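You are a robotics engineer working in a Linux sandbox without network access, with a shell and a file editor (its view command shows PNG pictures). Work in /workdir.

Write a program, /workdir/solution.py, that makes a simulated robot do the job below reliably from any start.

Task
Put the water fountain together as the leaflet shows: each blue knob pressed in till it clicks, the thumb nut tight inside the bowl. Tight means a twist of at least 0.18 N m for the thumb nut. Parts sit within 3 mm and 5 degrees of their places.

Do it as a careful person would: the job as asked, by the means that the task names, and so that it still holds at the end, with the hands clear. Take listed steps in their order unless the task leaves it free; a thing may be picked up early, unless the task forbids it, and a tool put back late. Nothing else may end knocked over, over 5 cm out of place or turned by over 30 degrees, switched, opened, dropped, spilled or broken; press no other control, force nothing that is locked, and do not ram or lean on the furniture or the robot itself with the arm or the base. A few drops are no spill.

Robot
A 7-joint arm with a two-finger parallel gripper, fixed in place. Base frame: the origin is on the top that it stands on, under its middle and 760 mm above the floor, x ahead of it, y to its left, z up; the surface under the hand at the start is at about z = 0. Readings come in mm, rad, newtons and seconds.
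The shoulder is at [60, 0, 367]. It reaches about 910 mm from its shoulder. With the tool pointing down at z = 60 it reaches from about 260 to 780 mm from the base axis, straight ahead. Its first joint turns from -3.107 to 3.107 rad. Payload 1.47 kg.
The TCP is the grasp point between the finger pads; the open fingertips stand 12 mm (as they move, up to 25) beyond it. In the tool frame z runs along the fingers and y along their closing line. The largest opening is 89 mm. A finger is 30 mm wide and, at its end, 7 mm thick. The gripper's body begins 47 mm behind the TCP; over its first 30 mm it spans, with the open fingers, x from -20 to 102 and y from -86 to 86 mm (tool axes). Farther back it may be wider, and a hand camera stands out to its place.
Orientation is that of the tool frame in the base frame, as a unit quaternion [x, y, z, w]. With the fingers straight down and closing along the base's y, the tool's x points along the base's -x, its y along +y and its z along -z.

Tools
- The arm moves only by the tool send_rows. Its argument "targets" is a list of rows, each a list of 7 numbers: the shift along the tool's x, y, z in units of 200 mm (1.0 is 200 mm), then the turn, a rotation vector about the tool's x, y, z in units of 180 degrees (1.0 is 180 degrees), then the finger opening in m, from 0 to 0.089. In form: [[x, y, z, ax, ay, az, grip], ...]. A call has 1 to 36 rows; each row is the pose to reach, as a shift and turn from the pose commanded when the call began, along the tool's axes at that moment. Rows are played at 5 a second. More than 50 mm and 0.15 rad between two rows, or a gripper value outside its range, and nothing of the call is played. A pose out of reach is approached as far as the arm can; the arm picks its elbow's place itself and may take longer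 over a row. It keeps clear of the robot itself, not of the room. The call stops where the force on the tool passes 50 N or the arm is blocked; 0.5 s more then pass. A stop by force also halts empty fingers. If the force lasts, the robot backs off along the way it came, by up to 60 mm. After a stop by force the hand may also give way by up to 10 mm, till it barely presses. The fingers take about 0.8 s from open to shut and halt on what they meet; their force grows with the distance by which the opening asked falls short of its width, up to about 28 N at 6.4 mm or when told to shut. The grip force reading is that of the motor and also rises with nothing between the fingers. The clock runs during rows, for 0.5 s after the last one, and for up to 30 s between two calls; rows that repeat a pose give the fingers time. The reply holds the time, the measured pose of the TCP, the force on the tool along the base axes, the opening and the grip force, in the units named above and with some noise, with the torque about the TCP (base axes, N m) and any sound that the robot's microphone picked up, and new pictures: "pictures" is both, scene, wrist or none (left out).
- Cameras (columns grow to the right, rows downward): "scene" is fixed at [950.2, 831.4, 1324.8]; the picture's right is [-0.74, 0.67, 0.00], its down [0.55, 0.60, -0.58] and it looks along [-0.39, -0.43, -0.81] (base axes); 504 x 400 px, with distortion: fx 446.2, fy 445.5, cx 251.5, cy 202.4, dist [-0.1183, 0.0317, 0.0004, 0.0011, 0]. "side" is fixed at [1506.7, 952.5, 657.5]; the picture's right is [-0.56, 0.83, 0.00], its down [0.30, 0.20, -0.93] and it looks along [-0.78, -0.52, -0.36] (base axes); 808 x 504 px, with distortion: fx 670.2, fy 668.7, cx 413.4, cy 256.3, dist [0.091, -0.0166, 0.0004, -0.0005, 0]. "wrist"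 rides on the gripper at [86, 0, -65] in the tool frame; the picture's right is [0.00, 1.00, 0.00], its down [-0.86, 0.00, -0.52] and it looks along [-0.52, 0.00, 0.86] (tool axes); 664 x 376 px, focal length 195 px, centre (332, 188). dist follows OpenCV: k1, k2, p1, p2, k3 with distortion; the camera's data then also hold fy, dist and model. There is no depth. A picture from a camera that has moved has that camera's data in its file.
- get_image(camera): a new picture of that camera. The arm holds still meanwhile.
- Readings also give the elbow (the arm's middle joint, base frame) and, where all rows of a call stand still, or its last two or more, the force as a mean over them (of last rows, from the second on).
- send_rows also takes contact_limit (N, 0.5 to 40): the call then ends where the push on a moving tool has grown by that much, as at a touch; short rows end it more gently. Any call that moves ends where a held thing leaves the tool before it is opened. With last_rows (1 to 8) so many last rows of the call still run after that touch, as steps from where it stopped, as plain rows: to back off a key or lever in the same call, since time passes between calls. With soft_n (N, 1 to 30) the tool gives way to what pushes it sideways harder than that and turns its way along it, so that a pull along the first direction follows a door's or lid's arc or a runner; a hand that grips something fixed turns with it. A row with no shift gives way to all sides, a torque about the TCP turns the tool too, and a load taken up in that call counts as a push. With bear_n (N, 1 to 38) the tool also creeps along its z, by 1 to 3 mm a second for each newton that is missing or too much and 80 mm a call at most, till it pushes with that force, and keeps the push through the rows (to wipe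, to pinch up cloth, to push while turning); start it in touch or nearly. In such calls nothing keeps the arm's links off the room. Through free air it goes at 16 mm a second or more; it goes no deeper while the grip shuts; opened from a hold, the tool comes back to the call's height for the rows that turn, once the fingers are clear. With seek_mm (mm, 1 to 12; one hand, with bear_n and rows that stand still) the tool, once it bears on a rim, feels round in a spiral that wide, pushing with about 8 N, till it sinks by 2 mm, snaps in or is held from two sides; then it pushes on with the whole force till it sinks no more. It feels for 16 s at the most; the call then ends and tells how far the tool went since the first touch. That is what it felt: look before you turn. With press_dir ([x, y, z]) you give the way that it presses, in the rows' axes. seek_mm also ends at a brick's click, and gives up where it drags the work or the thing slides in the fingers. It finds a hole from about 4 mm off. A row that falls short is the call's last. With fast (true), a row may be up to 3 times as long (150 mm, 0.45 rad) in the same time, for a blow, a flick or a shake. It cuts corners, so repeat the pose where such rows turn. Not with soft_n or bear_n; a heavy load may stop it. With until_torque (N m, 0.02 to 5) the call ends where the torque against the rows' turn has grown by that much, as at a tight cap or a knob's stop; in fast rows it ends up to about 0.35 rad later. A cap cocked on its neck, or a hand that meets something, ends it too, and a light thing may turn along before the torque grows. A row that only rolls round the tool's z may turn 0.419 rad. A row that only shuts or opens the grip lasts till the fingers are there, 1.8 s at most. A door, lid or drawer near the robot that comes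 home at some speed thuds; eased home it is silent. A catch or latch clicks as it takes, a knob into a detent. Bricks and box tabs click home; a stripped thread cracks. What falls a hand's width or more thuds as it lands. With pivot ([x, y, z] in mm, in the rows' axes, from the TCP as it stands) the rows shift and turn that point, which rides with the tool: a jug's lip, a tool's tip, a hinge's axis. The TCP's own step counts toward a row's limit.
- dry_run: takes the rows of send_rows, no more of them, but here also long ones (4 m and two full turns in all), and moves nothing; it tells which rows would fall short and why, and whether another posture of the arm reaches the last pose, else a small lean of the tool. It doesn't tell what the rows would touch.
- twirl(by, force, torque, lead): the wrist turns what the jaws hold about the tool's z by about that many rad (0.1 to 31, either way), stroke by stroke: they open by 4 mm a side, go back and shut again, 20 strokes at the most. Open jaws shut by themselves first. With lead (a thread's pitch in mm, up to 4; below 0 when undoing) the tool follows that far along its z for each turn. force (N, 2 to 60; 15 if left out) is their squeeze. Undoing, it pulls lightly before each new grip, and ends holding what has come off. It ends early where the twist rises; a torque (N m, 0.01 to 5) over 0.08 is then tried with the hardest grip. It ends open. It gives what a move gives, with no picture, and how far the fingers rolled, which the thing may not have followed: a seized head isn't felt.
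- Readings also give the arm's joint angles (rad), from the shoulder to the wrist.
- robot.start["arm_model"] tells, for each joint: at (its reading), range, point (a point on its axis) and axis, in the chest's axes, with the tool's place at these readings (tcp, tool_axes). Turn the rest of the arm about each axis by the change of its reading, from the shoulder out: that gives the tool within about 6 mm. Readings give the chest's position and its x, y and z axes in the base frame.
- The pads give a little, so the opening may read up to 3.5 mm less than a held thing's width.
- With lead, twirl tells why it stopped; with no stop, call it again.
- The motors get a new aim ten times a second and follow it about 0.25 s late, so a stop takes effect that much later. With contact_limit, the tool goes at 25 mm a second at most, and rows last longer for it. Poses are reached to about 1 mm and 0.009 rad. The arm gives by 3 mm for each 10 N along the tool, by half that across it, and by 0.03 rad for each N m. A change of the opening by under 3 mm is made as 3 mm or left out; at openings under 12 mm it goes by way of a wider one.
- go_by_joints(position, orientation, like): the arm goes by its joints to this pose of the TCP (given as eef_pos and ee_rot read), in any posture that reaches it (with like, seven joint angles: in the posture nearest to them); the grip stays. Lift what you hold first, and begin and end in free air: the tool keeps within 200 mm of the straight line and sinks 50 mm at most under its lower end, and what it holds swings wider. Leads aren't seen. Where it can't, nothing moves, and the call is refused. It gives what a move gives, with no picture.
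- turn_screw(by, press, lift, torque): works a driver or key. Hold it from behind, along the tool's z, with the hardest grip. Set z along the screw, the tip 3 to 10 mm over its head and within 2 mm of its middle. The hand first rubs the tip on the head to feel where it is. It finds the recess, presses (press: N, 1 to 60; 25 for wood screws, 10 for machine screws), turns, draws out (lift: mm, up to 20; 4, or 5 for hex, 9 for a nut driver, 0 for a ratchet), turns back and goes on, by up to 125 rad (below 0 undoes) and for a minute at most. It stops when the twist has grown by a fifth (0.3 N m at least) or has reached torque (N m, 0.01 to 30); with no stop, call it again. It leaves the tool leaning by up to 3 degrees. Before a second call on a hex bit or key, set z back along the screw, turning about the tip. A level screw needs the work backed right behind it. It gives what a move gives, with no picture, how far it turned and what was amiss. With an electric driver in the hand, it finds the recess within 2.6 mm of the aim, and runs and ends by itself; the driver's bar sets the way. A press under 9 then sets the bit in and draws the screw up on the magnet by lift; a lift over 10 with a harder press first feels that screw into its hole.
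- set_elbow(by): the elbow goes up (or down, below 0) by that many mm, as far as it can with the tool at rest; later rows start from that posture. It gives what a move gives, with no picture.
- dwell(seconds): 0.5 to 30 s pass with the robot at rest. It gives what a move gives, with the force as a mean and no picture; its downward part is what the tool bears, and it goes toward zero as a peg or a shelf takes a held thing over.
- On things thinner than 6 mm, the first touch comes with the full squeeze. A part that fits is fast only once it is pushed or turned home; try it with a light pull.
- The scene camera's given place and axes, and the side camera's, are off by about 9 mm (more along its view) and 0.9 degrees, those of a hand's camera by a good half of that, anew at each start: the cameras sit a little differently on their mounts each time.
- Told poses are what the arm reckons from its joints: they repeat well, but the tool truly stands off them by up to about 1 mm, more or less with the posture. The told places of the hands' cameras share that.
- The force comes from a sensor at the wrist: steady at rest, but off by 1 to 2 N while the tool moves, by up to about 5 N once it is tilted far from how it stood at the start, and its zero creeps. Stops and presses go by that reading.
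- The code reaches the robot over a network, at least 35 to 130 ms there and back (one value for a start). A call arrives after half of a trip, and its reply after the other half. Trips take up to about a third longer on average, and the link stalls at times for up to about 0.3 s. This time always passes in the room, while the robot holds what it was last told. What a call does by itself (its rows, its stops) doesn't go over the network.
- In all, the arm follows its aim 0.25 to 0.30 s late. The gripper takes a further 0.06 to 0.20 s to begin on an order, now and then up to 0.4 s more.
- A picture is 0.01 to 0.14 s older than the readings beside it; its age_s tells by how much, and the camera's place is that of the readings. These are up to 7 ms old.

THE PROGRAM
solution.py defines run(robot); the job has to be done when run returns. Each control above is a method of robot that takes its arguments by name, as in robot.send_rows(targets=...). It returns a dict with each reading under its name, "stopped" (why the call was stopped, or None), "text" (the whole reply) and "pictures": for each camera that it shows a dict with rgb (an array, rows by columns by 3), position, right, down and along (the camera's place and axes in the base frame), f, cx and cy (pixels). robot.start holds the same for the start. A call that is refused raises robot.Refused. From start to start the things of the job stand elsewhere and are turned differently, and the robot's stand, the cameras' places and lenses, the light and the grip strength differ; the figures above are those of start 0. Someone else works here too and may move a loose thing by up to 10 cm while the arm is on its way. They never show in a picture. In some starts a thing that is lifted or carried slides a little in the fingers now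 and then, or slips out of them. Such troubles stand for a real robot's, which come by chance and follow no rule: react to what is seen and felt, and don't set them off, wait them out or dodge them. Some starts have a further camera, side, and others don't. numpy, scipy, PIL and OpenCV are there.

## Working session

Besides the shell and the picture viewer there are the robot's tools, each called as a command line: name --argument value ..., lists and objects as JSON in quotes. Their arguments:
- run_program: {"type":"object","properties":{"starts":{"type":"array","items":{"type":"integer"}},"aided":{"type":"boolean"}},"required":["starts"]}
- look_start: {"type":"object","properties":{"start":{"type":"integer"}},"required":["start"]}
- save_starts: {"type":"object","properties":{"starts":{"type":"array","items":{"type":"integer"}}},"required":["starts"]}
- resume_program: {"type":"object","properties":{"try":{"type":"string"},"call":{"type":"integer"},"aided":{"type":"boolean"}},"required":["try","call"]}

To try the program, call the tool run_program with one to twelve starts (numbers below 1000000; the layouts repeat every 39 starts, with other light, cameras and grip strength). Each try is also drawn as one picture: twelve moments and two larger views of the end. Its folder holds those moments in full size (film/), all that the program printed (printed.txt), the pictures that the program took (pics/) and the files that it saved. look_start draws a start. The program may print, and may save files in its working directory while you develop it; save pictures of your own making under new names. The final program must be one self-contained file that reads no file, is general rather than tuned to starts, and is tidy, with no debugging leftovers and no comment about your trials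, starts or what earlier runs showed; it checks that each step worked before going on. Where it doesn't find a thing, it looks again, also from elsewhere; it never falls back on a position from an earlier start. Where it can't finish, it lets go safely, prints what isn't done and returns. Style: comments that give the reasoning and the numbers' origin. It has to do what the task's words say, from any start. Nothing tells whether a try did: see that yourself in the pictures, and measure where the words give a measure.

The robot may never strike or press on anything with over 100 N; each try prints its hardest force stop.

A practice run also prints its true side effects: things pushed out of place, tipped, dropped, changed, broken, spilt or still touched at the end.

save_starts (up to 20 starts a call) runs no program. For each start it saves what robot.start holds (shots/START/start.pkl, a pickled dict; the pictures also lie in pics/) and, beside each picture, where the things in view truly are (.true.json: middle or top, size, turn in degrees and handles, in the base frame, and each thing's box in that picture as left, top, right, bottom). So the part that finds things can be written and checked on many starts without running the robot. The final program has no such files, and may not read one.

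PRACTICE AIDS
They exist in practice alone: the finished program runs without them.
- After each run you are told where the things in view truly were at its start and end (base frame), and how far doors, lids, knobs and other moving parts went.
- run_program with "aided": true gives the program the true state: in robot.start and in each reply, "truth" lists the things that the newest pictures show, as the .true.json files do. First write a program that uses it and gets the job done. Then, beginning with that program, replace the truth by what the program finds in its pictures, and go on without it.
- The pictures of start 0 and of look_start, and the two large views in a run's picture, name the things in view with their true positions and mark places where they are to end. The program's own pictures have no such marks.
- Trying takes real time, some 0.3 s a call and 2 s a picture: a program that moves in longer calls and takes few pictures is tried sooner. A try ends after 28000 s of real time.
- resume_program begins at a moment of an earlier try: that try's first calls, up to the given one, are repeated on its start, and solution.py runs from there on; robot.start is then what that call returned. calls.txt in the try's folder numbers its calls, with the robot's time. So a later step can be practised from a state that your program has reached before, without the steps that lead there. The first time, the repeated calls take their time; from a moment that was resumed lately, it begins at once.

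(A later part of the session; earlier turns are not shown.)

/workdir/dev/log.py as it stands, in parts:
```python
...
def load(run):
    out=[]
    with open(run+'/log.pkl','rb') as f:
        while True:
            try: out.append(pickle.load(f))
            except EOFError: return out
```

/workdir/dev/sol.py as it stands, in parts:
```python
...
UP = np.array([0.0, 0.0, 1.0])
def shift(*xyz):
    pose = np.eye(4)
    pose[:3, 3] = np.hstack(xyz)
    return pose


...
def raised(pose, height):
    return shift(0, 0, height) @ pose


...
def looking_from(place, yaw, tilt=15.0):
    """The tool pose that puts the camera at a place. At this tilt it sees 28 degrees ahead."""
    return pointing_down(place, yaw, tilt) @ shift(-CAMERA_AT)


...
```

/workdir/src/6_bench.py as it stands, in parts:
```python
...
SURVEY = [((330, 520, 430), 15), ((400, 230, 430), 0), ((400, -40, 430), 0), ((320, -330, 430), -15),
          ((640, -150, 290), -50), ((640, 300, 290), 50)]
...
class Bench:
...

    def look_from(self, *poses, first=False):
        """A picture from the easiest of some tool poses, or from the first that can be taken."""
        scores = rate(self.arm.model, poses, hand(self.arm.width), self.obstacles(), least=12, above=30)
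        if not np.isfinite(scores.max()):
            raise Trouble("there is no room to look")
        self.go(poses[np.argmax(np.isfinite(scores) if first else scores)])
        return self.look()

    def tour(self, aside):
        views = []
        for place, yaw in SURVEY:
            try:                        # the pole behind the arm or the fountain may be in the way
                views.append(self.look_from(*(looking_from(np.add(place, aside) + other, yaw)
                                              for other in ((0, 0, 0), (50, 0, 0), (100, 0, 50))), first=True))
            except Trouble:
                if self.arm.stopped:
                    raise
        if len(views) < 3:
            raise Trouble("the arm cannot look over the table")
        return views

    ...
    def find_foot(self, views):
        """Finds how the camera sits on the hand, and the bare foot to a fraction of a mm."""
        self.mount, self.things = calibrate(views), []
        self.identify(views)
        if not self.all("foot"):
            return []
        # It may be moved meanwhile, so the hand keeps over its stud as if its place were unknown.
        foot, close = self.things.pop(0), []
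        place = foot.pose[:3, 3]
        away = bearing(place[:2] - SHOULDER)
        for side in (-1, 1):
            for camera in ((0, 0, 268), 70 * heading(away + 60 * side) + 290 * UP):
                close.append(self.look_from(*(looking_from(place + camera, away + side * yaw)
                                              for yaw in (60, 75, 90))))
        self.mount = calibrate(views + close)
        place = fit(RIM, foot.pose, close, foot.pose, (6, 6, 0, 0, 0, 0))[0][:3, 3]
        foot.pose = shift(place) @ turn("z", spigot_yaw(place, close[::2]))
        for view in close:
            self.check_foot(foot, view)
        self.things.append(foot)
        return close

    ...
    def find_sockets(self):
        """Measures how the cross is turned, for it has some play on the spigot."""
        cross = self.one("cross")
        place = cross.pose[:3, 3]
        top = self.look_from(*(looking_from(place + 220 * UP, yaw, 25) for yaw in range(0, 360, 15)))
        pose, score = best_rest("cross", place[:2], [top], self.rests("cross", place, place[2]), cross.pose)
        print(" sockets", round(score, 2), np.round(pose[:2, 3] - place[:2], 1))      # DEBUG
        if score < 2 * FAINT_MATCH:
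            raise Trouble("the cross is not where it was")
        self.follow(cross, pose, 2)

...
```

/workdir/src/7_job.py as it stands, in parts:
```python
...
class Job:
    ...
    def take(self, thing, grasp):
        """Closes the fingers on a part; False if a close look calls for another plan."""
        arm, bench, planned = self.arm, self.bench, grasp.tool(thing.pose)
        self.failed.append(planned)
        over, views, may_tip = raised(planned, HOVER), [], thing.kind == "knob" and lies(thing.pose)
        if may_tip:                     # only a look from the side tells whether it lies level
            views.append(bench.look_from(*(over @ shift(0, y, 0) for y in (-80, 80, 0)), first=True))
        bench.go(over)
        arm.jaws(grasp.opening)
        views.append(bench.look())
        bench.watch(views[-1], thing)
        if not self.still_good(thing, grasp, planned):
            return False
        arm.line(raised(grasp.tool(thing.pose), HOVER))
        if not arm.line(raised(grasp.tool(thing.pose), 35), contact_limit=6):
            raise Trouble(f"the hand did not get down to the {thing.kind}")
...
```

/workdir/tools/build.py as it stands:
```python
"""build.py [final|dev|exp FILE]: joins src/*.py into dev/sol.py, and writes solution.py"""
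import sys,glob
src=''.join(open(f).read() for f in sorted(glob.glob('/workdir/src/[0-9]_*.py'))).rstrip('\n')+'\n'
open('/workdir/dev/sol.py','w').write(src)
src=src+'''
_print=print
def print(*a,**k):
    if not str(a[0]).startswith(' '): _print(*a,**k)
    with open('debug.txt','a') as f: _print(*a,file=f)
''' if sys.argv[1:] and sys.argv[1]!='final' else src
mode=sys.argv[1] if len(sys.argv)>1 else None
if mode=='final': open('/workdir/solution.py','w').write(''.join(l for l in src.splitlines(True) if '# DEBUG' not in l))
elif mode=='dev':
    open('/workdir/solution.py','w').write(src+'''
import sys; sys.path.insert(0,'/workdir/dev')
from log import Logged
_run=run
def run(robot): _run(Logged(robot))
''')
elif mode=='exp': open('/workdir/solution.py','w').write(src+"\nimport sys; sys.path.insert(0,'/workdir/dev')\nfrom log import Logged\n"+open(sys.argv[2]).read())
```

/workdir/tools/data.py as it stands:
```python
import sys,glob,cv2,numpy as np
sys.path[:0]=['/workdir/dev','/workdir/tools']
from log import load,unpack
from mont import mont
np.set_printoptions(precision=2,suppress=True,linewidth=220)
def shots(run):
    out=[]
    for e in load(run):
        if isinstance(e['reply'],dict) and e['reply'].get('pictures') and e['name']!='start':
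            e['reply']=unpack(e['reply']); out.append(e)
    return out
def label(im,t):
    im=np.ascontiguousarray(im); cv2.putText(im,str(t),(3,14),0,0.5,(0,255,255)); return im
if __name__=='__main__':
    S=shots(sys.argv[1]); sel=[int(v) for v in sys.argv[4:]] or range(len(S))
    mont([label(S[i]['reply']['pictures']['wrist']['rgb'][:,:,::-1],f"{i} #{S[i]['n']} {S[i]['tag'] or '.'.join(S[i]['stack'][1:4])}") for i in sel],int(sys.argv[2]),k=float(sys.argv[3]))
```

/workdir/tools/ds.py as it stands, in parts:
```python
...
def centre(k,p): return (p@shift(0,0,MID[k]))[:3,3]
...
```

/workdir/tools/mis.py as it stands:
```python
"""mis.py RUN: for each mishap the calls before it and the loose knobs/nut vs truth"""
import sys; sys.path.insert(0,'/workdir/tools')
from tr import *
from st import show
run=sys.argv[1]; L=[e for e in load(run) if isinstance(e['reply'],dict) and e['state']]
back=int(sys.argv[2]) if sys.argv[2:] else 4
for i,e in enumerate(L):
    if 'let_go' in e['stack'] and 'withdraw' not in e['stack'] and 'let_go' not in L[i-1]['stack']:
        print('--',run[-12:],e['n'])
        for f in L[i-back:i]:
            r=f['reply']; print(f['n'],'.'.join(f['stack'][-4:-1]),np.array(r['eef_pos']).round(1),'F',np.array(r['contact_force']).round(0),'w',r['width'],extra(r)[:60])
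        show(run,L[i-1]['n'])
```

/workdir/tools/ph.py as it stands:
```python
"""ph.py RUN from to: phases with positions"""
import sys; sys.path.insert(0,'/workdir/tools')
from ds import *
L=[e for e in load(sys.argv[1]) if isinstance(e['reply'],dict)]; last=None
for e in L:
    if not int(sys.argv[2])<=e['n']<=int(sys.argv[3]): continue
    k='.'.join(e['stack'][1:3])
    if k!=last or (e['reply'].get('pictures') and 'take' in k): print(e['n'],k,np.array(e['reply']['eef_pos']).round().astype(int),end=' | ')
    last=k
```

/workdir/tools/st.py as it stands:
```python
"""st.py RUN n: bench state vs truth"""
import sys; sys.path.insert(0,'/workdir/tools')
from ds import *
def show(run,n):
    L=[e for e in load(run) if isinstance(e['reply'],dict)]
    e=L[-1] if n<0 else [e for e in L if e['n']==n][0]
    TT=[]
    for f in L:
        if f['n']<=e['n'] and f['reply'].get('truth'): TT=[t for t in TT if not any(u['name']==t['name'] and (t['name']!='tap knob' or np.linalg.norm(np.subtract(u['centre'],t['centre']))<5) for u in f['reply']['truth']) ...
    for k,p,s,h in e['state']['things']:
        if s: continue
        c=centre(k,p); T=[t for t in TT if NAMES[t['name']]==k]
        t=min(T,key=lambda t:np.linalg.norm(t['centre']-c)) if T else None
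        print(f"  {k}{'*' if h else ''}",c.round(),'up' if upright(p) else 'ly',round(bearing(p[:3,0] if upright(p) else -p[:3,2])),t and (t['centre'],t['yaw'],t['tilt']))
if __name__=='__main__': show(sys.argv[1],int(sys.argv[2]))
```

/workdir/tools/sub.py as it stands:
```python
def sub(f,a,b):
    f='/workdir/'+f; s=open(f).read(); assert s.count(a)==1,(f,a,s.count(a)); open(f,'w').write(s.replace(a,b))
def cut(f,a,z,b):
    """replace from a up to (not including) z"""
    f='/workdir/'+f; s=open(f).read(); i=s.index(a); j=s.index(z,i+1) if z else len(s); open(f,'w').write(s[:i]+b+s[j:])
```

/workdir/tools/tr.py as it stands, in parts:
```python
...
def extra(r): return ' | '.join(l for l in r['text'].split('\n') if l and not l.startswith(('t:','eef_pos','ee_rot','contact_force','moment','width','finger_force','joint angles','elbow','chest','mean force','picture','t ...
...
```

run_program --starts '[235,250,251,252,253,255]' --aided true

```text
start 235: the program ran to its end; ended at 1131 s after 554 calls; force stops 0; side effects: none; picture: runs/026_start235/film.png
truly, at the start (base frame, mm): fountain foot middle [292.0, 8.0, 80.0], turned 90.0 degrees; tap cross middle [343.0, -207.0, 19.0], turned 141.0 degrees; cork washer middle [188.0, -515.0, 4.0], turned 113.0 degrees; glass bowl middle [145.0, -330.0, 38.0], turned 90.0 degrees; ice sieve middle [271.0, 325.0, 16.0], turned 92.0 degrees; domed lid middle [330.0, 162.0, 33.0], turned 90.0 degrees; tap knob middle [155.0, 504.0, 12.0], turned 172.0 degrees; tap knob middle [232.0, 199.0, 12.0], turned 147.0 degrees; tap knob middle [231.0, 437.0, 12.0], turned 71.0 degrees; tap knob middle [164.0, 166.0, 12.0], turned 110.0 degrees; thumb nut middle [320.0, -491.0, 16.0], turned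 -111.0 degrees
truly, at the end (base frame, mm): fountain foot middle [292.0, 8.0, 80.0], turned 90.0 degrees; tap cross middle [292.0, 8.0, 118.0], turned -180.0 degrees; cork washer middle [292.0, 7.0, 141.0], turned -128.0 degrees; glass bowl middle [293.0, 8.0, 182.0], turned 135.0 degrees; ice sieve middle [293.0, 8.0, 220.0], turned 33.0 degrees; domed lid middle [293.0, 8.0, 248.0], turned 71.0 degrees; tap knob middle [384.0, 8.0, 142.0], turned 0.0 degrees; tap knob middle [292.0, 100.0, 142.0], turned 46.0 degrees; tap knob middle [293.0, -84.0, 142.0], turned -59.0 degrees; tap knob middle [200.0, 8.0, 142.0], turned -179.0 degrees; thumb nut middle [292.0, 8.0, 174.0], turned -46.0 degrees
With the knob: there is no room to look.
With the knob: there is no room to look.
With the knob: there is no room to look.
With the knob: there is no room to look.
With the knob: the fingers cannot get at the knob.
The fountain is put together.

start 250: the program ran to its end; ended at 944 s after 424 calls; force stops 0; side effects: none; picture: runs/026_start250/film.png
truly, at the start (base frame, mm): fountain foot middle [287.0, 42.0, 80.0], turned 91.0 degrees; tap cross middle [315.0, -158.0, 19.0], turned 140.0 degrees; cork washer middle [285.0, -375.0, 4.0], turned -70.0 degrees; glass bowl middle [147.0, -263.0, 38.0], turned 89.0 degrees; ice sieve middle [271.0, 380.0, 16.0], turned 93.0 degrees; domed lid middle [324.0, 206.0, 33.0], turned 88.0 degrees; tap knob middle [256.0, 510.0, 12.0], turned 36.0 degrees; tap knob middle [219.0, 258.0, 12.0], turned -127.0 degrees; tap knob middle [206.0, 515.0, 12.0], turned -76.0 degrees; tap knob middle [175.0, 229.0, 12.0], turned 179.0 degrees; thumb nut middle [291.0, -452.0, 16.0], turned -134.0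 degrees; knob holder middle [160.0, 390.0, 10.0], turned 180.0 degrees
truly, at the end (base frame, mm): fountain foot middle [286.0, 41.0, 80.0], turned 92.0 degrees; tap cross middle [286.0, 40.0, 118.0], turned -178.0 degrees; cork washer middle [286.0, 40.0, 141.0], turned 36.0 degrees; glass bowl middle [287.0, 40.0, 182.0], turned 165.0 degrees; ice sieve middle [287.0, 39.0, 220.0], turned 44.0 degrees; domed lid middle [287.0, 39.0, 248.0], turned 98.0 degrees; tap knob middle [288.0, -52.0, 142.0], turned -57.0 degrees; tap knob middle [194.0, 38.0, 142.0], turned -177.0 degrees; tap knob middle [378.0, 43.0, 142.0], turned 2.0 degrees; tap knob middle [283.0, 132.0, 142.0], turned 18.0 degrees; thumb nut middle [286.0, 41.0, 174.0], turned -52.0 degrees
The fountain is put together.

start 251: the program ran to its end; ended at 1130 s after 597 calls; force stops 0; side effects: none; picture: runs/026_start251/film.png
truly, at the start (base frame, mm): fountain foot middle [400.0, 140.0, 80.0], turned 90.0 degrees; tap cross middle [462.0, -91.0, 19.0], turned 148.0 degrees; cork washer middle [295.0, -338.0, 4.0], turned 161.0 degrees; glass bowl middle [245.0, -180.0, 38.0], turned 90.0 degrees; ice sieve middle [385.0, 475.0, 16.0], turned 90.0 degrees; domed lid middle [410.0, 314.0, 33.0], turned 84.0 degrees; tap knob middle [259.0, 352.0, 12.0], turned 18.0 degrees; tap knob middle [266.0, 215.0, 12.0], turned 141.0 degrees; tap knob middle [306.0, 587.0, 12.0], turned -3.0 degrees; tap knob middle [409.0, 571.0, 12.0], turned 10.0 degrees; thumb nut middle [370.0, -353.0, 16.0], turned 47.0 degrees; knob holder middle [263.0, 471.0, 10.0], turned 177.0 degrees; leaflet middle [57.0, 618.0, 133.0], turned 72.0 degrees
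truly, at the end (base frame, mm): fountain foot middle [400.0, 140.0, 80.0], turned 90.0 degrees; tap cross middle [400.0, 140.0, 118.0], turned 180.0 degrees; cork washer middle [400.0, 140.0, 141.0], turned -110.0 degrees; glass bowl middle [400.0, 140.0, 182.0], turned -120.0 degrees; ice sieve middle [399.0, 140.0, 220.0], turned 60.0 degrees; domed lid middle [399.0, 140.0, 248.0], turned 83.0 degrees; tap knob middle [308.0, 141.0, 142.0], turned 119.0 degrees; tap knob middle [399.0, 48.0, 142.0], turned -28.0 degrees; tap knob middle [492.0, 139.0, 142.0], turned 74.0 degrees; tap knob middle [401.0, 232.0, 142.0], turned 15.0 degrees; thumb nut middle [400.0, 140.0, 174.0], turned 13.0 degrees
With the nut: a part slipped out of the fingers.
The fountain is put together.

start 252: the program ran to its end; ended at 989 s after 508 calls; force stops 0; side effects: none; picture: runs/026_start252/film.png
truly, at the start (base frame, mm): fountain foot middle [350.0, 140.0, 80.0], turned 90.0 degrees; tap cross middle [371.0, -52.0, 19.0], turned 136.0 degrees; cork washer middle [329.0, -182.0, 4.0], turned 99.0 degrees; glass bowl middle [195.0, -180.0, 38.0], turned 90.0 degrees; ice sieve middle [335.0, 475.0, 16.0], turned 90.0 degrees; domed lid middle [380.0, 312.0, 33.0], turned 90.0 degrees; tap knob middle [232.0, 478.0, 12.0], turned 93.0 degrees; tap knob middle [267.0, 368.0, 12.0], turned -42.0 degrees; tap knob middle [253.0, 591.0, 12.0], turned -113.0 degrees; tap knob middle [209.0, 656.0, 12.0], turned -54.0 degrees; thumb nut middle [309.0, -258.0, 16.0], turned -66.0 degrees
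truly, at the end (base frame, mm): fountain foot middle [350.0, 140.0, 80.0], turned 90.0 degrees; tap cross middle [350.0, 140.0, 118.0], turned 180.0 degrees; cork washer middle [350.0, 139.0, 141.0], turned -172.0 degrees; glass bowl middle [349.0, 139.0, 182.0], turned -106.0 degrees; ice sieve middle [350.0, 139.0, 220.0], turned 60.0 degrees; domed lid middle [350.0, 139.0, 248.0], turned 89.0 degrees; tap knob middle [258.0, 140.0, 142.0], turned 89.0 degrees; tap knob middle [442.0, 139.0, 142.0], turned -30.0 degrees; tap knob middle [351.0, 232.0, 142.0], turned 9.0 degrees; tap knob middle [350.0, 48.0, 142.0], turned -60.0 degrees; thumb nut middle [350.0, 140.0, 174.0], turned -17.0 degrees
The fountain is put together.

start 253: the program ran to its end; ended at 794 s after 380 calls; force stops 0; side effects: none; picture: runs/026_start253/film.png
truly, at the start (base frame, mm): fountain foot middle [400.0, 90.0, 80.0], turned 90.0 degrees; tap cross middle [433.0, -118.0, 19.0], turned 135.0 degrees; cork washer middle [353.0, -153.0, 4.0], turned 63.0 degrees; glass bowl middle [245.0, -230.0, 38.0], turned 90.0 degrees; ice sieve middle [383.0, 413.0, 16.0], turned 91.0 degrees; domed lid middle [424.0, 252.0, 33.0], turned 87.0 degrees; tap knob middle [258.0, 222.0, 12.0], turned -3.0 degrees; tap knob middle [243.0, 349.0, 25.0], turned 89.0 degrees; tap knob middle [326.0, 578.0, 12.0], turned -30.0 degrees; tap knob middle [312.0, 532.0, 12.0], turned -119.0 degrees; thumb nut middle [272.0, -407.0, 16.0], turned 43.0 degrees; knob holder middle [243.0, 377.0, 10.0], turned 179.0 degrees
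truly, at the end (base frame, mm): fountain foot middle [400.0, 89.0, 80.0], turned 90.0 degrees; tap cross middle [400.0, 89.0, 118.0], turned -180.0 degrees; cork washer middle [400.0, 89.0, 141.0], turned 109.0 degrees; glass bowl middle [400.0, 90.0, 182.0], turned -135.0 degrees; ice sieve middle [401.0, 90.0, 220.0], turned 61.0 degrees; domed lid middle [401.0, 90.0, 248.0], turned 88.0 degrees; tap knob middle [401.0, -3.0, 142.0], turned -59.0 degrees; tap knob middle [492.0, 90.0, 142.0], turned 38.0 degrees; tap knob middle [400.0, 181.0, 142.0], turned 31.0 degrees; tap knob middle [308.0, 89.0, 142.0], turned 122.0 degrees; thumb nut middle [400.0, 89.0, 174.0], turned -43.0 degrees
The fountain is put together.

start 255: the program ran to its end; ended at 782 s after 379 calls; force stops 1, the hardest at 50 N; side effects: none; picture: runs/026_start255/film.png
truly, at the start (base frame, mm): fountain foot middle [393.0, 3.0, 80.0], turned 90.0 degrees; tap cross middle [455.0, -235.0, 19.0], turned 142.0 degrees; cork washer middle [393.0, -546.0, 4.0], turned 103.0 degrees; glass bowl middle [245.0, -330.0, 38.0], turned 90.0 degrees; ice sieve middle [375.0, 347.0, 16.0], turned 90.0 degrees; domed lid middle [430.0, 162.0, 33.0], turned 90.0 degrees; tap knob middle [292.0, 213.0, 12.0], turned -33.0 degrees; tap knob middle [305.0, 130.0, 12.0], turned 45.0 degrees; tap knob middle [309.0, 173.0, 12.0], turned 4.0 degrees; tap knob middle [254.0, 119.0, 12.0], turned 132.0 degrees; thumb nut middle [293.0, -483.0, 16.0], turned -54.0 degrees
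truly, at the end (base frame, mm): fountain foot middle [393.0, 3.0, 80.0], turned 90.0 degrees; tap cross middle [393.0, 3.0, 118.0], turned 180.0 degrees; cork washer middle [394.0, 3.0, 141.0], turned -152.0 degrees; glass bowl middle [394.0, 3.0, 182.0], turned -135.0 degrees; ice sieve middle [392.0, 3.0, 220.0], turned 45.0 degrees; domed lid middle [391.0, 3.0, 248.0], turned 76.0 degrees; tap knob middle [485.0, 3.0, 142.0], turned 16.0 degrees; tap knob middle [392.0, -89.0, 142.0], turned -60.0 degrees; tap knob middle [393.0, 95.0, 142.0], turned 45.0 degrees; tap knob middle [301.0, 3.0, 142.0], turned 74.0 degrees; thumb nut middle [393.0, 3.0, 174.0], turned -47.0 degrees
The fountain is put together.
```

```bash
cd /workdir && cat > tools/stops.py <<'E'
"""stops.py GLOB: force stops and blocked moves"""
import sys; sys.path.insert(0,'/workdir/tools')
from tr import *
for run in sorted(sum([glob.glob('/workdir/runs/'+g) for g in sys.argv[1:]],[])):
    try: L=[e for e in load(run) if isinstance(e['reply'],dict) and e['state']]
    except Exception: continue
    for i,e in enumerate(L):
        r=e['reply']
        if r['stopped'] and not any(w in r['text'] for w in ('as much as was asked','left the tool','it sank and bears')) and not (e['name']=='twirl' and 'force' not in str(r['stopped'])):
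            print('--',run[-12:],r['stopped'])
            for f in L[i-2:i+3]:
                r=f['reply']; o={k:v for k,v in f['kw'].items() if k in('bear_n','seek_mm','contact_limit')}
                print(f['n'],'.'.join(f['stack'][-4:-1]),o or '',np.array(r['eef_pos']).round(1),'F',np.array(r['contact_force']).round(0),'w',r['width'],extra(r)[:160])
E
python tools/stops.py '026_start255'; python tools/mis.py runs/026_start235 1 | grep -E "^--|knob|^[0-9]" | head -20
```

```text
-- 026_start255 stopped in row 1: the force on the tool passed its limit at 50 N (the readings are from after the stop); the commanded pose is now the measured one
370 bring.lower.look  [393.1   3.6 331.7] F [-0. -0. -2.] w 23.7 
371 bring.lower.line {'contact_limit': 4} [393.9   3.7 287.4] F [-0. -0. -0.] w 23.7 stopped in row 17: the force on the tool changed by as much as was asked; the commanded pose now lies on the row's line, as far along as the tool got
372 fasten.settle.press {'bear_n': 4} [394.    3.5 286.7] F [-0. -0. -1.] w 23.7 stops so far: 1, the hardest at 50 N | stopped in row 1: the force on the tool passed its limit at 50 N (the readings are from after the stop); the commanded po
373 settle.arrived.look  [393.7   3.8 287.2] F [-0. -0. -2.] w 23.7 stops so far: 1, the hardest at 50 N
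374 fasten.release.jaws  [393.8   3.8 287.2] F [-0. -0. -0.] w 36.4 stops so far: 1, the hardest at 50 N
-- 026_start235 179
178 find_sockets.look_from.look [305.3  57.2 224.1] F [0. 0. 0.] w 34.3 
  knob [164. 165.  11.] ly 110 ([164.0, 166.0, 12.0], 110.0, 90)
-- 026_start235 228
227 find_sockets.look_from.look [305.5  56.1 223.6] F [0. 0. 0.] w 36.7 
  knob [164. 164.  11.] ly 105 ([164.0, 166.0, 12.0], 110.0, 90)
-- 026_start235 254
253 find_sockets.look_from.look [305.8  56.9 223.8] F [0. 0. 0.] w 44.9 
  knob [164. 165.  11.] ly 104 ([164.0, 166.0, 12.0], 110.0, 90)
-- 026_start235 280
279 find_sockets.look_from.look [305.4  56.1 223.7] F [0. 0. 0.] w 52.6 
  knob [164. 166.  11.] ly 105 ([164.0, 166.0, 12.0], 110.0, 90)
-- 026_start235 306
305 find_sockets.look_from.look [305.8  57.  223.6] F [-0.  0.  0.] w 60.8 
  knob [164. 166.  11.] ly 107 ([164.0, 166.0, 12.0], 110.0, 90)
```

```bash
cd /workdir && python - <<'E'
import sys; sys.path.insert(0,'tools')
from sub import *
cut('src/6_bench.py','    def tour(self, aside):','        if len(views) < 3:','''    def glance(self, poses):
        """A picture from the first of some tool poses that can be taken, as a list: it may be empty."""
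        try:
            return [self.look_from(poses, first=True)]
        except Trouble:
            if self.arm.stopped:
                raise
            return []

    def tour(self, aside):
        views = []
        for place, yaw in SURVEY:       # the pole behind the arm or the fountain may be in the way
            views += self.glance([looking_from(np.add(place, aside) + other, yaw)
                                  for other in ((0, 0, 0), (50, 0, 0), (100, 0, 50))])
''')
sub('src/6_bench.py','def look_from(self, *poses, first=False):','def look_from(self, poses, first=False):')
sub('src/6_bench.py','''self.look_from(*(looking_from(place + camera, away + side * yaw)
                                              for yaw in (60, 75, 90))))''','''self.look_from([looking_from(place + camera, away + side * yaw)
                                             for yaw in (60, 75, 90)]))''')
sub('src/6_bench.py','''self.look_from(*(looking_from(place + 220 * UP, yaw, 25) for yaw in range(0, 360, 15)))''','''self.look_from([looking_from(place + 220 * UP, yaw, 25) for yaw in range(0, 360, 15)])''')
sub('src/7_job.py','''            views.append(bench.look_from(*(over @ shift(0, y, 0) for y in (-80, 80, 0)), first=True))
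''','''            views += bench.glance([raised(over, z) @ shift(0, y, 0) for z in (0, 60) for y in (-80, 80)])
''')
E
grep -n "look_from" src/*.py; python tools/build.py dev; python tools/slips.py 'runs/02[2-6]_*' 2>&1 | tail -30 | cut -c1-170; cat tools/slips.py | head -5
```

```text
src/6_bench.py:91:    def look_from(self, poses, first=False):
src/6_bench.py:102:            return [self.look_from(poses, first=True)]
src/6_bench.py:191:                close.append(self.look_from([looking_from(place + camera, away + side * yaw)
src/6_bench.py:233:        top = self.look_from([looking_from(place + 220 * UP, yaw, 25) for yaw in range(0, 360, 15)])
022_start196 271 534s click.press.send ['knob'] from [203.9, -14.2, 153.3] at [202.8, -12.2, 144.4] ['heard: snap', 'stopped in row 10: the held thing left the tool; the 
    then 279 [([383.0, 19.0, 142.0], 0), ([285.0, 104.0, 142.0], 0), ([299.0, -79.0, 142.0], 0), ([200.0, 5.0, 142.0], 0)]
022_start209 302 596s step.line.send ['nut'] from [518.9, -243.2, 30.0] at [518.5, -242.7, 88.2] ['stopped in row 4: the held thing left the tool; the commande']
    then 307 [([496.0, -253.0, 16.0], 93)]
024_start214 153 252s step.line.send ['knob'] from [354.2, 541.5, 31.1] at [353.1, 541.7, 135.6] ['heard: thud', 'stopped in row 7: the held thing left the tool; the comm
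    then 158 [([373.0, 527.0, 10.0], 70), ([312.0, 532.0, 12.0], 90)]
025_start237 119 197s lower.go.travel ['knob'] from [247.4, 319.4, 226.5] at [290.9, 302.0, 222.7] ['heard: thud', 'stopped: the held thing left the tool; the commanded p
    then 123 [([268.0, 374.0, 12.0], 90), ([91.0, 401.0, 17.0], 180), ([420.0, 145.0, 142.0], 0)]
025_start240 124 217s step.line.send ['knob'] from [285.1, 630.0, 29.0] at [284.7, 629.1, 117.6] ['stopped in row 6: the held thing left the tool; the commande']
    then 128 [([126.0, 647.0, 11.0], 86), ([257.0, 623.0, 12.0], 90)]
025_start240 348 610s step.line.send ['nut'] from [312.6, -313.2, 28.5] at [312.1, -312.6, 134.1] ['stopped in row 7: the held thing left the tool; the commande']
    then 355 [([313.0, -298.0, 16.0], 95)]
025_start242 183 322s travel.line.send ['knob'] from [291.9, 473.5, 134.3] at [291.3, 473.3, 233.3] ['heard: thud', 'stopped in row 5: the held thing left the tool; the c
    then 190 [([288.0, 496.0, 12.0], 90)]
025_start249 54 90s step.line.send ['cross'] from [447.4, -217.6, 48.0] at [447.6, -217.4, 140.0] ['stopped in row 7: the held thing left the tool; the commande']
    then 61 [([442.0, -218.0, 19.0], 0)]
025_start249 456 939s step.line.send ['sieve'] from [386.2, 326.6, 36.7] at [386.0, 327.0, 142.5] ['heard: thud', 'stopped in row 7: the held thing left the tool; the com
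    then 461 [([384.0, 325.0, 16.0], 0)]
026_start251 414 727s step.line.send ['nut'] from [496.6, -251.1, 53.6] at [496.1, -250.9, 145.2] ['stopped in row 7: the held thing left the tool; the commande']
    then 419 [([512.0, -209.0, 16.0], 93)]
"""slips.py RUNGLOB: where slips happened and where the part ended"""
import sys; sys.path.insert(0,'/workdir/tools')
from ds import *
for run in sorted(r for a in sys.argv[1:] for r in glob.glob(a)):
    L=[e for e in load(run) if isinstance(e['reply'],dict)]
```

run_program --starts '[264,265,266,267,268,274]' --aided true

```text
start 264: the program ran to its end; ended at 960 s after 475 calls; force stops 0; side effects: none; picture: runs/027_start264/film.png
truly, at the start (base frame, mm): fountain foot middle [367.0, 104.0, 80.0], turned 86.0 degrees; tap cross middle [508.0, -115.0, 19.0], turned 151.0 degrees; cork washer middle [518.0, -415.0, 4.0], turned -34.0 degrees; glass bowl middle [259.0, -127.0, 38.0], turned 90.0 degrees; ice sieve middle [385.0, 425.0, 16.0], turned 90.0 degrees; domed lid middle [430.0, 262.0, 33.0], turned 90.0 degrees; tap knob middle [325.0, 540.0, 12.0], turned -31.0 degrees; tap knob middle [394.0, 537.0, 12.0], turned -130.0 degrees; tap knob middle [299.0, 403.0, 12.0], turned 93.0 degrees; tap knob middle [306.0, 322.0, 12.0], turned -120.0 degrees; thumb nut middle [317.0, -332.0, 16.0], turned -130.0 degrees; leaflet middle [81.0, 461.0, 133.0], turned 81.0 degrees; knob holder middle [260.0, 440.0, 10.0], turned 180.0 degrees
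truly, at the end (base frame, mm): fountain foot middle [367.0, 104.0, 80.0], turned 86.0 degrees; tap cross middle [367.0, 104.0, 118.0], turned 176.0 degrees; cork washer middle [368.0, 104.0, 141.0], turned 52.0 degrees; glass bowl middle [367.0, 103.0, 182.0], turned 56.0 degrees; ice sieve middle [368.0, 104.0, 220.0], turned 56.0 degrees; domed lid middle [367.0, 104.0, 248.0], turned 101.0 degrees; tap knob middle [361.0, 12.0, 142.0], turned -63.0 degrees; tap knob middle [374.0, 195.0, 142.0], turned 86.0 degrees; tap knob middle [275.0, 110.0, 142.0], turned 116.0 degrees; tap knob middle [459.0, 97.0, 142.0], turned 40.0 degrees; thumb nut middle [367.0, 104.0, 174.0], turned -129.0 degrees
With the cross: a part slipped out of the fingers.
The fountain is put together.

start 265: the program ran to its end; ended at 932 s after 446 calls; force stops 0; side effects: none; picture: runs/027_start265/film.png
truly, at the start (base frame, mm): fountain foot middle [321.0, 2.0, 80.0], turned 91.0 degrees; tap cross middle [406.0, -243.0, 19.0], turned 136.0 degrees; cork washer middle [262.0, -534.0, 4.0], turned 113.0 degrees; glass bowl middle [195.0, -330.0, 38.0], turned 90.0 degrees; ice sieve middle [329.0, 313.0, 16.0], turned 90.0 degrees; domed lid middle [380.0, 162.0, 33.0], turned 90.0 degrees; tap knob middle [271.0, 125.0, 12.0], turned -21.0 degrees; tap knob middle [271.0, 475.0, 12.0], turned -169.0 degrees; tap knob middle [248.0, 188.0, 12.0], turned 100.0 degrees; tap knob middle [347.0, 449.0, 12.0], turned -57.0 degrees; thumb nut middle [416.0, -529.0, 16.0], turned 149.0 degrees
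truly, at the end (base frame, mm): fountain foot middle [321.0, 2.0, 80.0], turned 91.0 degrees; tap cross middle [322.0, 2.0, 118.0], turned 91.0 degrees; cork washer middle [321.0, 2.0, 141.0], turned 134.0 degrees; glass bowl middle [322.0, 2.0, 182.0], turned 165.0 degrees; ice sieve middle [321.0, 3.0, 220.0], turned 31.0 degrees; domed lid middle [321.0, 2.0, 248.0], turned 76.0 degrees; tap knob middle [230.0, 1.0, 142.0], turned -90.0 degrees; tap knob middle [414.0, 4.0, 142.0], turned 9.0 degrees; tap knob middle [320.0, 94.0, 142.0], turned 77.0 degrees; tap knob middle [323.0, -90.0, 142.0], turned -29.0 degrees; thumb nut middle [321.0, 2.0, 174.0], turned -116.0 degrees
REFUSED go_by_joints it found no way there; nothing moved
With the nut: a part slipped out of the fingers.
The fountain is put together.

start 266: the program ran to its end; ended at 988 s after 490 calls; force stops 0; side effects: none; picture: runs/027_start266/film.png
truly, at the start (base frame, mm): fountain foot middle [350.0, 140.0, 80.0], turned 90.0 degrees; tap cross middle [365.0, -57.0, 19.0], turned 136.0 degrees; cork washer middle [301.0, -363.0, 4.0], turned 0.0 degrees; glass bowl middle [218.0, -158.0, 38.0], turned 100.0 degrees; ice sieve middle [335.0, 475.0, 16.0], turned 90.0 degrees; domed lid middle [380.0, 312.0, 33.0], turned 90.0 degrees; tap knob middle [208.0, 301.0, 12.0], turned -21.0 degrees; tap knob middle [283.0, 327.0, 12.0], turned 36.0 degrees; tap knob middle [321.0, 606.0, 12.0], turned -105.0 degrees; tap knob middle [242.0, 435.0, 12.0], turned -104.0 degrees; thumb nut middle [302.0, -290.0, 16.0], turned -46.0 degrees
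truly, at the end (base frame, mm): fountain foot middle [350.0, 139.0, 80.0], turned 89.0 degrees; tap cross middle [351.0, 139.0, 118.0], turned 179.0 degrees; cork washer middle [350.0, 139.0, 141.0], turned 106.0 degrees; glass bowl middle [350.0, 140.0, 182.0], turned -111.0 degrees; ice sieve middle [349.0, 139.0, 220.0], turned 69.0 degrees; domed lid middle [349.0, 139.0, 248.0], turned 90.0 degrees; tap knob middle [352.0, 231.0, 142.0], turned 27.0 degrees; tap knob middle [349.0, 47.0, 142.0], turned -61.0 degrees; tap knob middle [443.0, 138.0, 142.0], turned -17.0 degrees; tap knob middle [259.0, 141.0, 142.0], turned -122.0 degrees; thumb nut middle [350.0, 139.0, 174.0], turned 179.0 degrees
With the knob: a part slipped out of the fingers.
With the knob: the arm cannot look over the table.
With the knob: a part slipped out of the fingers.
With the nut: a part slipped out of the fingers.
The fountain is put together.

start 267: the program ran to its end; ended at 2646 s after 1547 calls; force stops 0; side effects: none; picture: runs/027_start267/film.png
truly, at the start (base frame, mm): fountain foot middle [400.0, 40.0, 80.0], turned 90.0 degrees; tap cross middle [515.0, -165.0, 19.0], turned 147.0 degrees; cork washer middle [333.0, -379.0, 4.0], turned 8.0 degrees; glass bowl middle [269.0, -199.0, 38.0], turned 74.0 degrees; ice sieve middle [385.0, 375.0, 16.0], turned 90.0 degrees; domed lid middle [430.0, 212.0, 33.0], turned 90.0 degrees; tap knob middle [374.0, 473.0, 12.0], turned 88.0 degrees; tap knob middle [314.0, 278.0, 12.0], turned -1.0 degrees; tap knob middle [334.0, 211.0, 12.0], turned 87.0 degrees; tap knob middle [253.0, 563.0, 12.0], turned -135.0 degrees; thumb nut middle [273.0, -380.0, 16.0], turned -6.0 degrees; knob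 holder middle [260.0, 390.0, 10.0], turned 180.0 degrees
truly, at the end (base frame, mm): fountain foot middle [400.0, 40.0, 80.0], turned 90.0 degrees; tap cross middle [400.0, 40.0, 118.0], turned 176.0 degrees; cork washer middle [333.0, -379.0, 4.0], turned 8.0 degrees; glass bowl middle [269.0, -199.0, 38.0], turned 74.0 degrees; ice sieve middle [385.0, 375.0, 16.0], turned 90.0 degrees; domed lid middle [430.0, 212.0, 33.0], turned 90.0 degrees; tap knob middle [394.0, -52.0, 142.0], turned -64.0 degrees; tap knob middle [316.0, 263.0, 17.0], turned -73.0 degrees; tap knob middle [256.0, -113.0, 12.0], turned -57.0 degrees; tap knob middle [406.0, 132.0, 142.0], turned -19.0 degrees; thumb nut middle [273.0, -380.0, 16.0], turned -6.0 degrees
With the knob: a part slipped out of the fingers.
With the knob: a part slipped out of the fingers.
With the knob: the hand did not get down to the knob.
With the knob: a part slipped out of the fingers.
With the knob: no knob is to be seen.
With the knob: the arm did not get through (the arm was blocked (forearm on the robot's body); the commanded pose is now the measured one).
With the knob: no knob is to be seen.
Not done: the knob, washer, bowl, nut, sieve, lid still to go on.

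start 268: the program ran to its end; ended at 965 s after 461 calls; force stops 0; side effects: none; picture: runs/027_start268/film.png
truly, at the start (base frame, mm): fountain foot middle [350.0, 40.0, 80.0], turned 90.0 degrees; tap cross middle [376.0, -153.0, 19.0], turned 138.0 degrees; cork washer middle [307.0, -384.0, 4.0], turned -168.0 degrees; glass bowl middle [195.0, -280.0, 38.0], turned 90.0 degrees; ice sieve middle [335.0, 375.0, 16.0], turned 90.0 degrees; domed lid middle [359.0, 211.0, 33.0], turned 94.0 degrees; tap knob middle [235.0, 323.0, 11.0], turned -57.0 degrees; tap knob middle [220.0, 188.0, 12.0], turned 95.0 degrees; tap knob middle [219.0, 242.0, 12.0], turned 65.0 degrees; tap knob middle [349.0, 473.0, 12.0], turned -127.0 degrees; thumb nut middle [201.0, -399.0, 16.0], turned 4.0 degrees
truly, at the end (base frame, mm): fountain foot middle [350.0, 40.0, 80.0], turned 90.0 degrees; tap cross middle [350.0, 40.0, 118.0], turned -180.0 degrees; cork washer middle [350.0, 40.0, 141.0], turned -63.0 degrees; glass bowl middle [350.0, 41.0, 182.0], turned 180.0 degrees; ice sieve middle [351.0, 40.0, 220.0], turned 45.0 degrees; domed lid middle [351.0, 40.0, 248.0], turned 79.0 degrees; tap knob middle [258.0, 40.0, 142.0], turned 153.0 degrees; tap knob middle [350.0, -52.0, 142.0], turned -57.0 degrees; tap knob middle [350.0, 132.0, 142.0], turned 54.0 degrees; tap knob middle [442.0, 40.0, 142.0], turned -21.0 degrees; thumb nut middle [350.0, 40.0, 174.0], turned -178.0 degrees
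With the nut: a part slipped out of the fingers.
The fountain is put together.

start 274: the program ran to its end; ended at 897 s after 420 calls; force stops 0; side effects: none; picture: runs/027_start274/film.png
truly, at the start (base frame, mm): fountain foot middle [292.0, 8.0, 80.0], turned 90.0 degrees; tap cross middle [343.0, -207.0, 19.0], turned 141.0 degrees; cork washer middle [188.0, -515.0, 4.0], turned 113.0 degrees; glass bowl middle [145.0, -330.0, 38.0], turned 90.0 degrees; ice sieve middle [271.0, 325.0, 16.0], turned 92.0 degrees; domed lid middle [330.0, 162.0, 33.0], turned 90.0 degrees; tap knob middle [155.0, 504.0, 12.0], turned 172.0 degrees; tap knob middle [232.0, 199.0, 12.0], turned 147.0 degrees; tap knob middle [231.0, 437.0, 12.0], turned 71.0 degrees; tap knob middle [164.0, 166.0, 12.0], turned 110.0 degrees; thumb nut middle [320.0, -491.0, 16.0], turned -111.0 degrees; knob holder middle [160.0, 340.0, 10.0], turned 180.0 degrees
truly, at the end (base frame, mm): fountain foot middle [292.0, 8.0, 80.0], turned 90.0 degrees; tap cross middle [292.0, 8.0, 118.0], turned -180.0 degrees; cork washer middle [293.0, 8.0, 141.0], turned -127.0 degrees; glass bowl middle [292.0, 7.0, 182.0], turned 135.0 degrees; ice sieve middle [291.0, 8.0, 220.0], turned 33.0 degrees; domed lid middle [290.0, 8.0, 248.0], turned 75.0 degrees; tap knob middle [384.0, 8.0, 142.0], turned -1.0 degrees; tap knob middle [291.0, 100.0, 142.0], turned 31.0 degrees; tap knob middle [292.0, -84.0, 142.0], turned -60.0 degrees; tap knob middle [200.0, 7.0, 142.0], turned 149.0 degrees; thumb nut middle [292.0, 8.0, 174.0], turned -44.0 degrees
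The fountain is put together.
```

```bash
cd /workdir
grep -vE "pitch|sockets|foot \[" runs/027_start267/debug.txt | cut -c1-60 | uniq -c | sed 's/^ *1 //' | tr '\n' '|'; echo; python tools/slips.py 'runs/027_*' | cut -c1-150; cat > /tmp/t46.py <<'E'
import sys; sys.path.insert(0,'/workdir/tools')
from ds import *
L=[e for e in load('runs/027_start267') if isinstance(e['reply'],dict) and e['state']]
for i,e in enumerate(L):
    if 'find_sockets' in e['stack'] and e['reply'].get('pictures'):
        nx=[f for f in L[i:] if f['reply'].get('pictures') and 'take' in f['stack']]
        print(e['n'],[(*np.round(centre(k,p)).astype(int).tolist(),int(round(p[2,2]))) for k,p,s,h in e['state']['things'] if k=='knob' and not s],nx and np.round(nx[0]['reply']['eef_pos']).astype(int))
E
python /tmp/t46.py
```

```text
 near cross [0.61 0.48]| over cross 17.5 18.0 0.33| over cross -0.2 0.8 0.3| released 1.4 0.31| near knob [0.43 0.37]| over knob -2.3 19.9 0.0| snap 22| near knob [0.46 0.37]| over knob -3.1 18.9 0.01| snap 26| near knob [0.52 0.44]|With the knob: a part slipped out of the fingers.| near knob [0.49 0.44]|With the knob: a part slipped out of the fingers.|With the knob: the hand did not get down to the knob.| near knob [0.36 0.32]|With the knob: a part slipped out of the fingers.|      5  replan knob|With the knob: no knob is to be seen.|      2  replan knob| near knob [0.17 0.03]|      3  replan knob| near knob [0.5 0. ]| replan knob|With the knob: the arm did not get through (the arm was bloc| replan knob|With the knob: no knob is to be seen.|      3  replan knob|Not done: the knob, washer, bowl, nut, sieve, lid still to g|
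027_start264 54 92s step.line.send ['cross'] from [507.2, -115.1, 48.0] at [507.5, -115.3, 125.6] ['stopped in row 6: the held thing left the tool; th
    then 59 [([511.0, -115.0, 19.0], 0)]
027_start265 286 511s lower.go.travel ['nut'] from [428.1, -506.3, 134.7] at [420.9, -489.5, 140.8] ['heard: thud', 'stopped: the held thing left the 
    then 293 [([396.0, -398.0, 16.0], 93)]
027_start266 163 264s travel.line.send ['knob'] from [323.7, 620.1, 133.3] at [324.4, 620.5, 223.1] ['heard: thud', 'stopped in row 4: the held thing 
    then 170 [([309.0, 594.0, 12.0], 90), ([242.0, 435.0, 12.0], 90)]
027_start266 237 389s let_go.jaws.send [] from [471.4, 279.6, 133.9] at [472.0, 278.7, 132.9] ['heard: thud']
027_start266 351 597s step.line.send ['nut'] from [282.9, -307.7, 29.8] at [282.7, -307.9, 135.3] ['stopped in row 7: the held thing left the tool; th
    then 360 [([341.0, -252.0, 16.0], 95)]
027_start267 150 256s step.line.send ['knob'] from [299.7, 278.2, 27.9] at [299.1, 278.1, 116.8] ['stopped in row 6: the held thing left the tool; the
    then 154 [([316.0, 263.0, 17.0], 180), ([334.0, 211.0, 12.0], 90), ([400.0, 132.0, 142.0], 0)]
027_start267 220 379s step.line.send ['knob'] from [332.6, 195.5, 28.9] at [332.1, 194.5, 134.0] ['stopped in row 7: the held thing left the tool; the
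    then 227 [([316.0, 263.0, 17.0], 180), ([333.0, 175.0, 10.0], 70), ([400.0, 132.0, 142.0], 0)]
027_start267 364 617s let_go.jaws.send [] from [330.1, 163.1, 222.6] at [330.8, 163.3, 222.9] ['heard: thud']
027_start268 318 573s lower.go.travel ['nut'] from [319.3, -396.4, 132.6] at [365.0, -379.0, 133.0] ['heard: thud', 'stopped: the held thing left the 
    then 325 [([337.0, -328.0, 16.0], 93)]
66 [(313, 279, 11, 0), (252, 563, 11, 0), (374, 472, 11, 0), (334, 212, 11, 0)] [292 464 133]
99 [(313, 279, 11, 0), (251, 563, 11, 0), (334, 212, 11, 0)] [319 519 132]
134 [(313, 279, 11, 0), (334, 212, 11, 0)] [301 360 133]
207 [(334, 210, 11, 0)] [254 208 135]
280 [(332, 176, 11, 0)] [250 170 134]
348 [(332, 176, 11, 0)] [251 174 133]
423 [(256, -101, 11, 0)] [336 -96 133]
488 [(269, -100, 11, 0)] [216 -40 196]
551 [(260, -99, 11, 0)] [335 -69 193]
616 [(260, -99, 11, 0)] [213 -34 196]
679 [(257, -115, 11, 0)] [ 337 -133  135]
804 [(255, -115, 11, 0)] [ 337 -128  134]
872 [(256, -113, 11, 0)] [ 338 -110  136]
940 [(257, -110, 11, 0)] [ 340 -131  197]
1010 [(255, -114, 11, 0)] [ 338 -120  196]
1077 [(259, -98, 11, 0)] [325 -52 132]
1146 [(256, -116, 11, 0)] [ 335 -129  133]
1216 [(256, -112, 11, 0)] [321 -64 136]
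1283 [(256, -115, 11, 0)] [ 338 -107  132]
1406 [(256, -115, 11, 0)] [ 335 -130  133]
1472 [(256, -116, 11, 0)] [ 338 -118  196]
1538 [(255, -115, 11, 0)] [ 335 -129  132]
```

```bash
cd /workdir && python tools/tr.py runs/027_start266 231 238 knob | cut -c1-260 | sed 's/knob\[.*//' ; echo; python tools/tr.py runs/027_start267 355 365 knob | cut -c1-260| sed 's/knob\[.*//'; echo; python tools/mis.py runs/027_start267 3 | grep -E "^--|^[0-9]" | sed -n '9,12p;21,24p'; python tools/ph.py runs/027_start266 163 185
```

```text
231 378s take.look.send  [251.2 438.2  62.3] F [ 0.2 -0.3 -0.1] w 47.2  
232 379s take.line.send  [251.4 438.2  62.3] F [ 0.3 -0.3 -0.2] w 47.2  
233 381s take.line.send {'contact_limit': 6} [251.1 438.3  27.4] F [ 0.  -0.5  0. ] w 47.2  
234 382s take.jaws.send  [251.1 438.3  27.6] F [ 0.1 -0.4  0.4] w 35.6  
235 384s step.line.send  [251.3 437.7 132.3] F [-0.2 -0.7 -0.7] w 35.6  
236 387s lower.go.travel  [471.4 279.6 133.9] F [-0.1 -0.4 -0.2] w 25.2  
237 389s let_go.jaws.send  [472.  278.7 132.9] F [ 0.  -0.4 -0.4] w 33.6 heard: thud 
238 391s let_go.line.send  [471.6 279.  237.4] F [ 0.  -0.1 -0.4] w 33.6  

355 602s take.look.send  [330.4 162.1 132.9] F [-0.7  0.5 -0. ] w 34.0  
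356 604s take.line.send  [330.6 163.7 132.8] F [-0.7  0.5 -0.2] w 34.0  
357 607s take.line.send {'contact_limit': 6} [330.4 163.3  62.7] F [-0.1  0.7 -0.2] w 34.0  
358 608s take.look.send  [330.4 163.4  62.6] F [-0.3  0.6 -0.1] w 34.0  
359 609s take.line.send  [330.4 163.3  62.6] F [-0.4  0.6 -0.1] w 34.0  
360 610s take.line.send {'contact_limit': 6} [331.  163.6  27.7] F [-0.6  0.4 -0.1] w 34.0  
361 612s take.jaws.send  [331.1 163.6  27.8] F [-0.7  0.4  0.2] w 23.2  
362 614s step.line.send  [330.6 162.9 133. ] F [-0.3  0.7 -0.7] w 23.2  
363 615s travel.line.send  [330.1 163.1 222.6] F [-0.5  0.5 -0.2] w 16.8  
364 617s let_go.jaws.send  [330.8 163.3 222.9] F [-0.4  0.6 -0.4] w 25.3 heard: thud 
365 619s let_go.line.send  [330.7 162.7 328. ] F [-0.5  0.5 -0.3] w 25.3  

-- 027_start267 289
286 step.take.look [330.2 159.3 134.3] F [-0.  0. -0.] w 28.8 
287 step.take.line [330.8 160.7 134.5] F [-0.  0. -0.] w 28.8 
288 step.take.line [331.3 161.7 113.2] F [-1.  1.  1.] w 28.8 stopped in row 2: the force on the tool changed by as much a
-- 027_start267 1224
1221 go.travel.line [320.7 -62.9 256. ] F [-1.  1.  0.] w 32.0 
1222 step.take.go [ 574.3 -121.9  502. ] F [-1.  1.  0.] w 32.0 
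1223 step.take.go [383.9 -98.1 327.2] F [-1.  0.  0.] w 32.0 the forearm leant on something, up to 88 N | hardest press o
163 step.bring [324 620 223] | 164 let_go.jaws [324 620 223] | 165 let_go.line [324 619 329] | 166 let_go.jaws [324 619 328] | 167 let_go.line [324 619 328] | 168 survey.tour [462 502 377] | 
```

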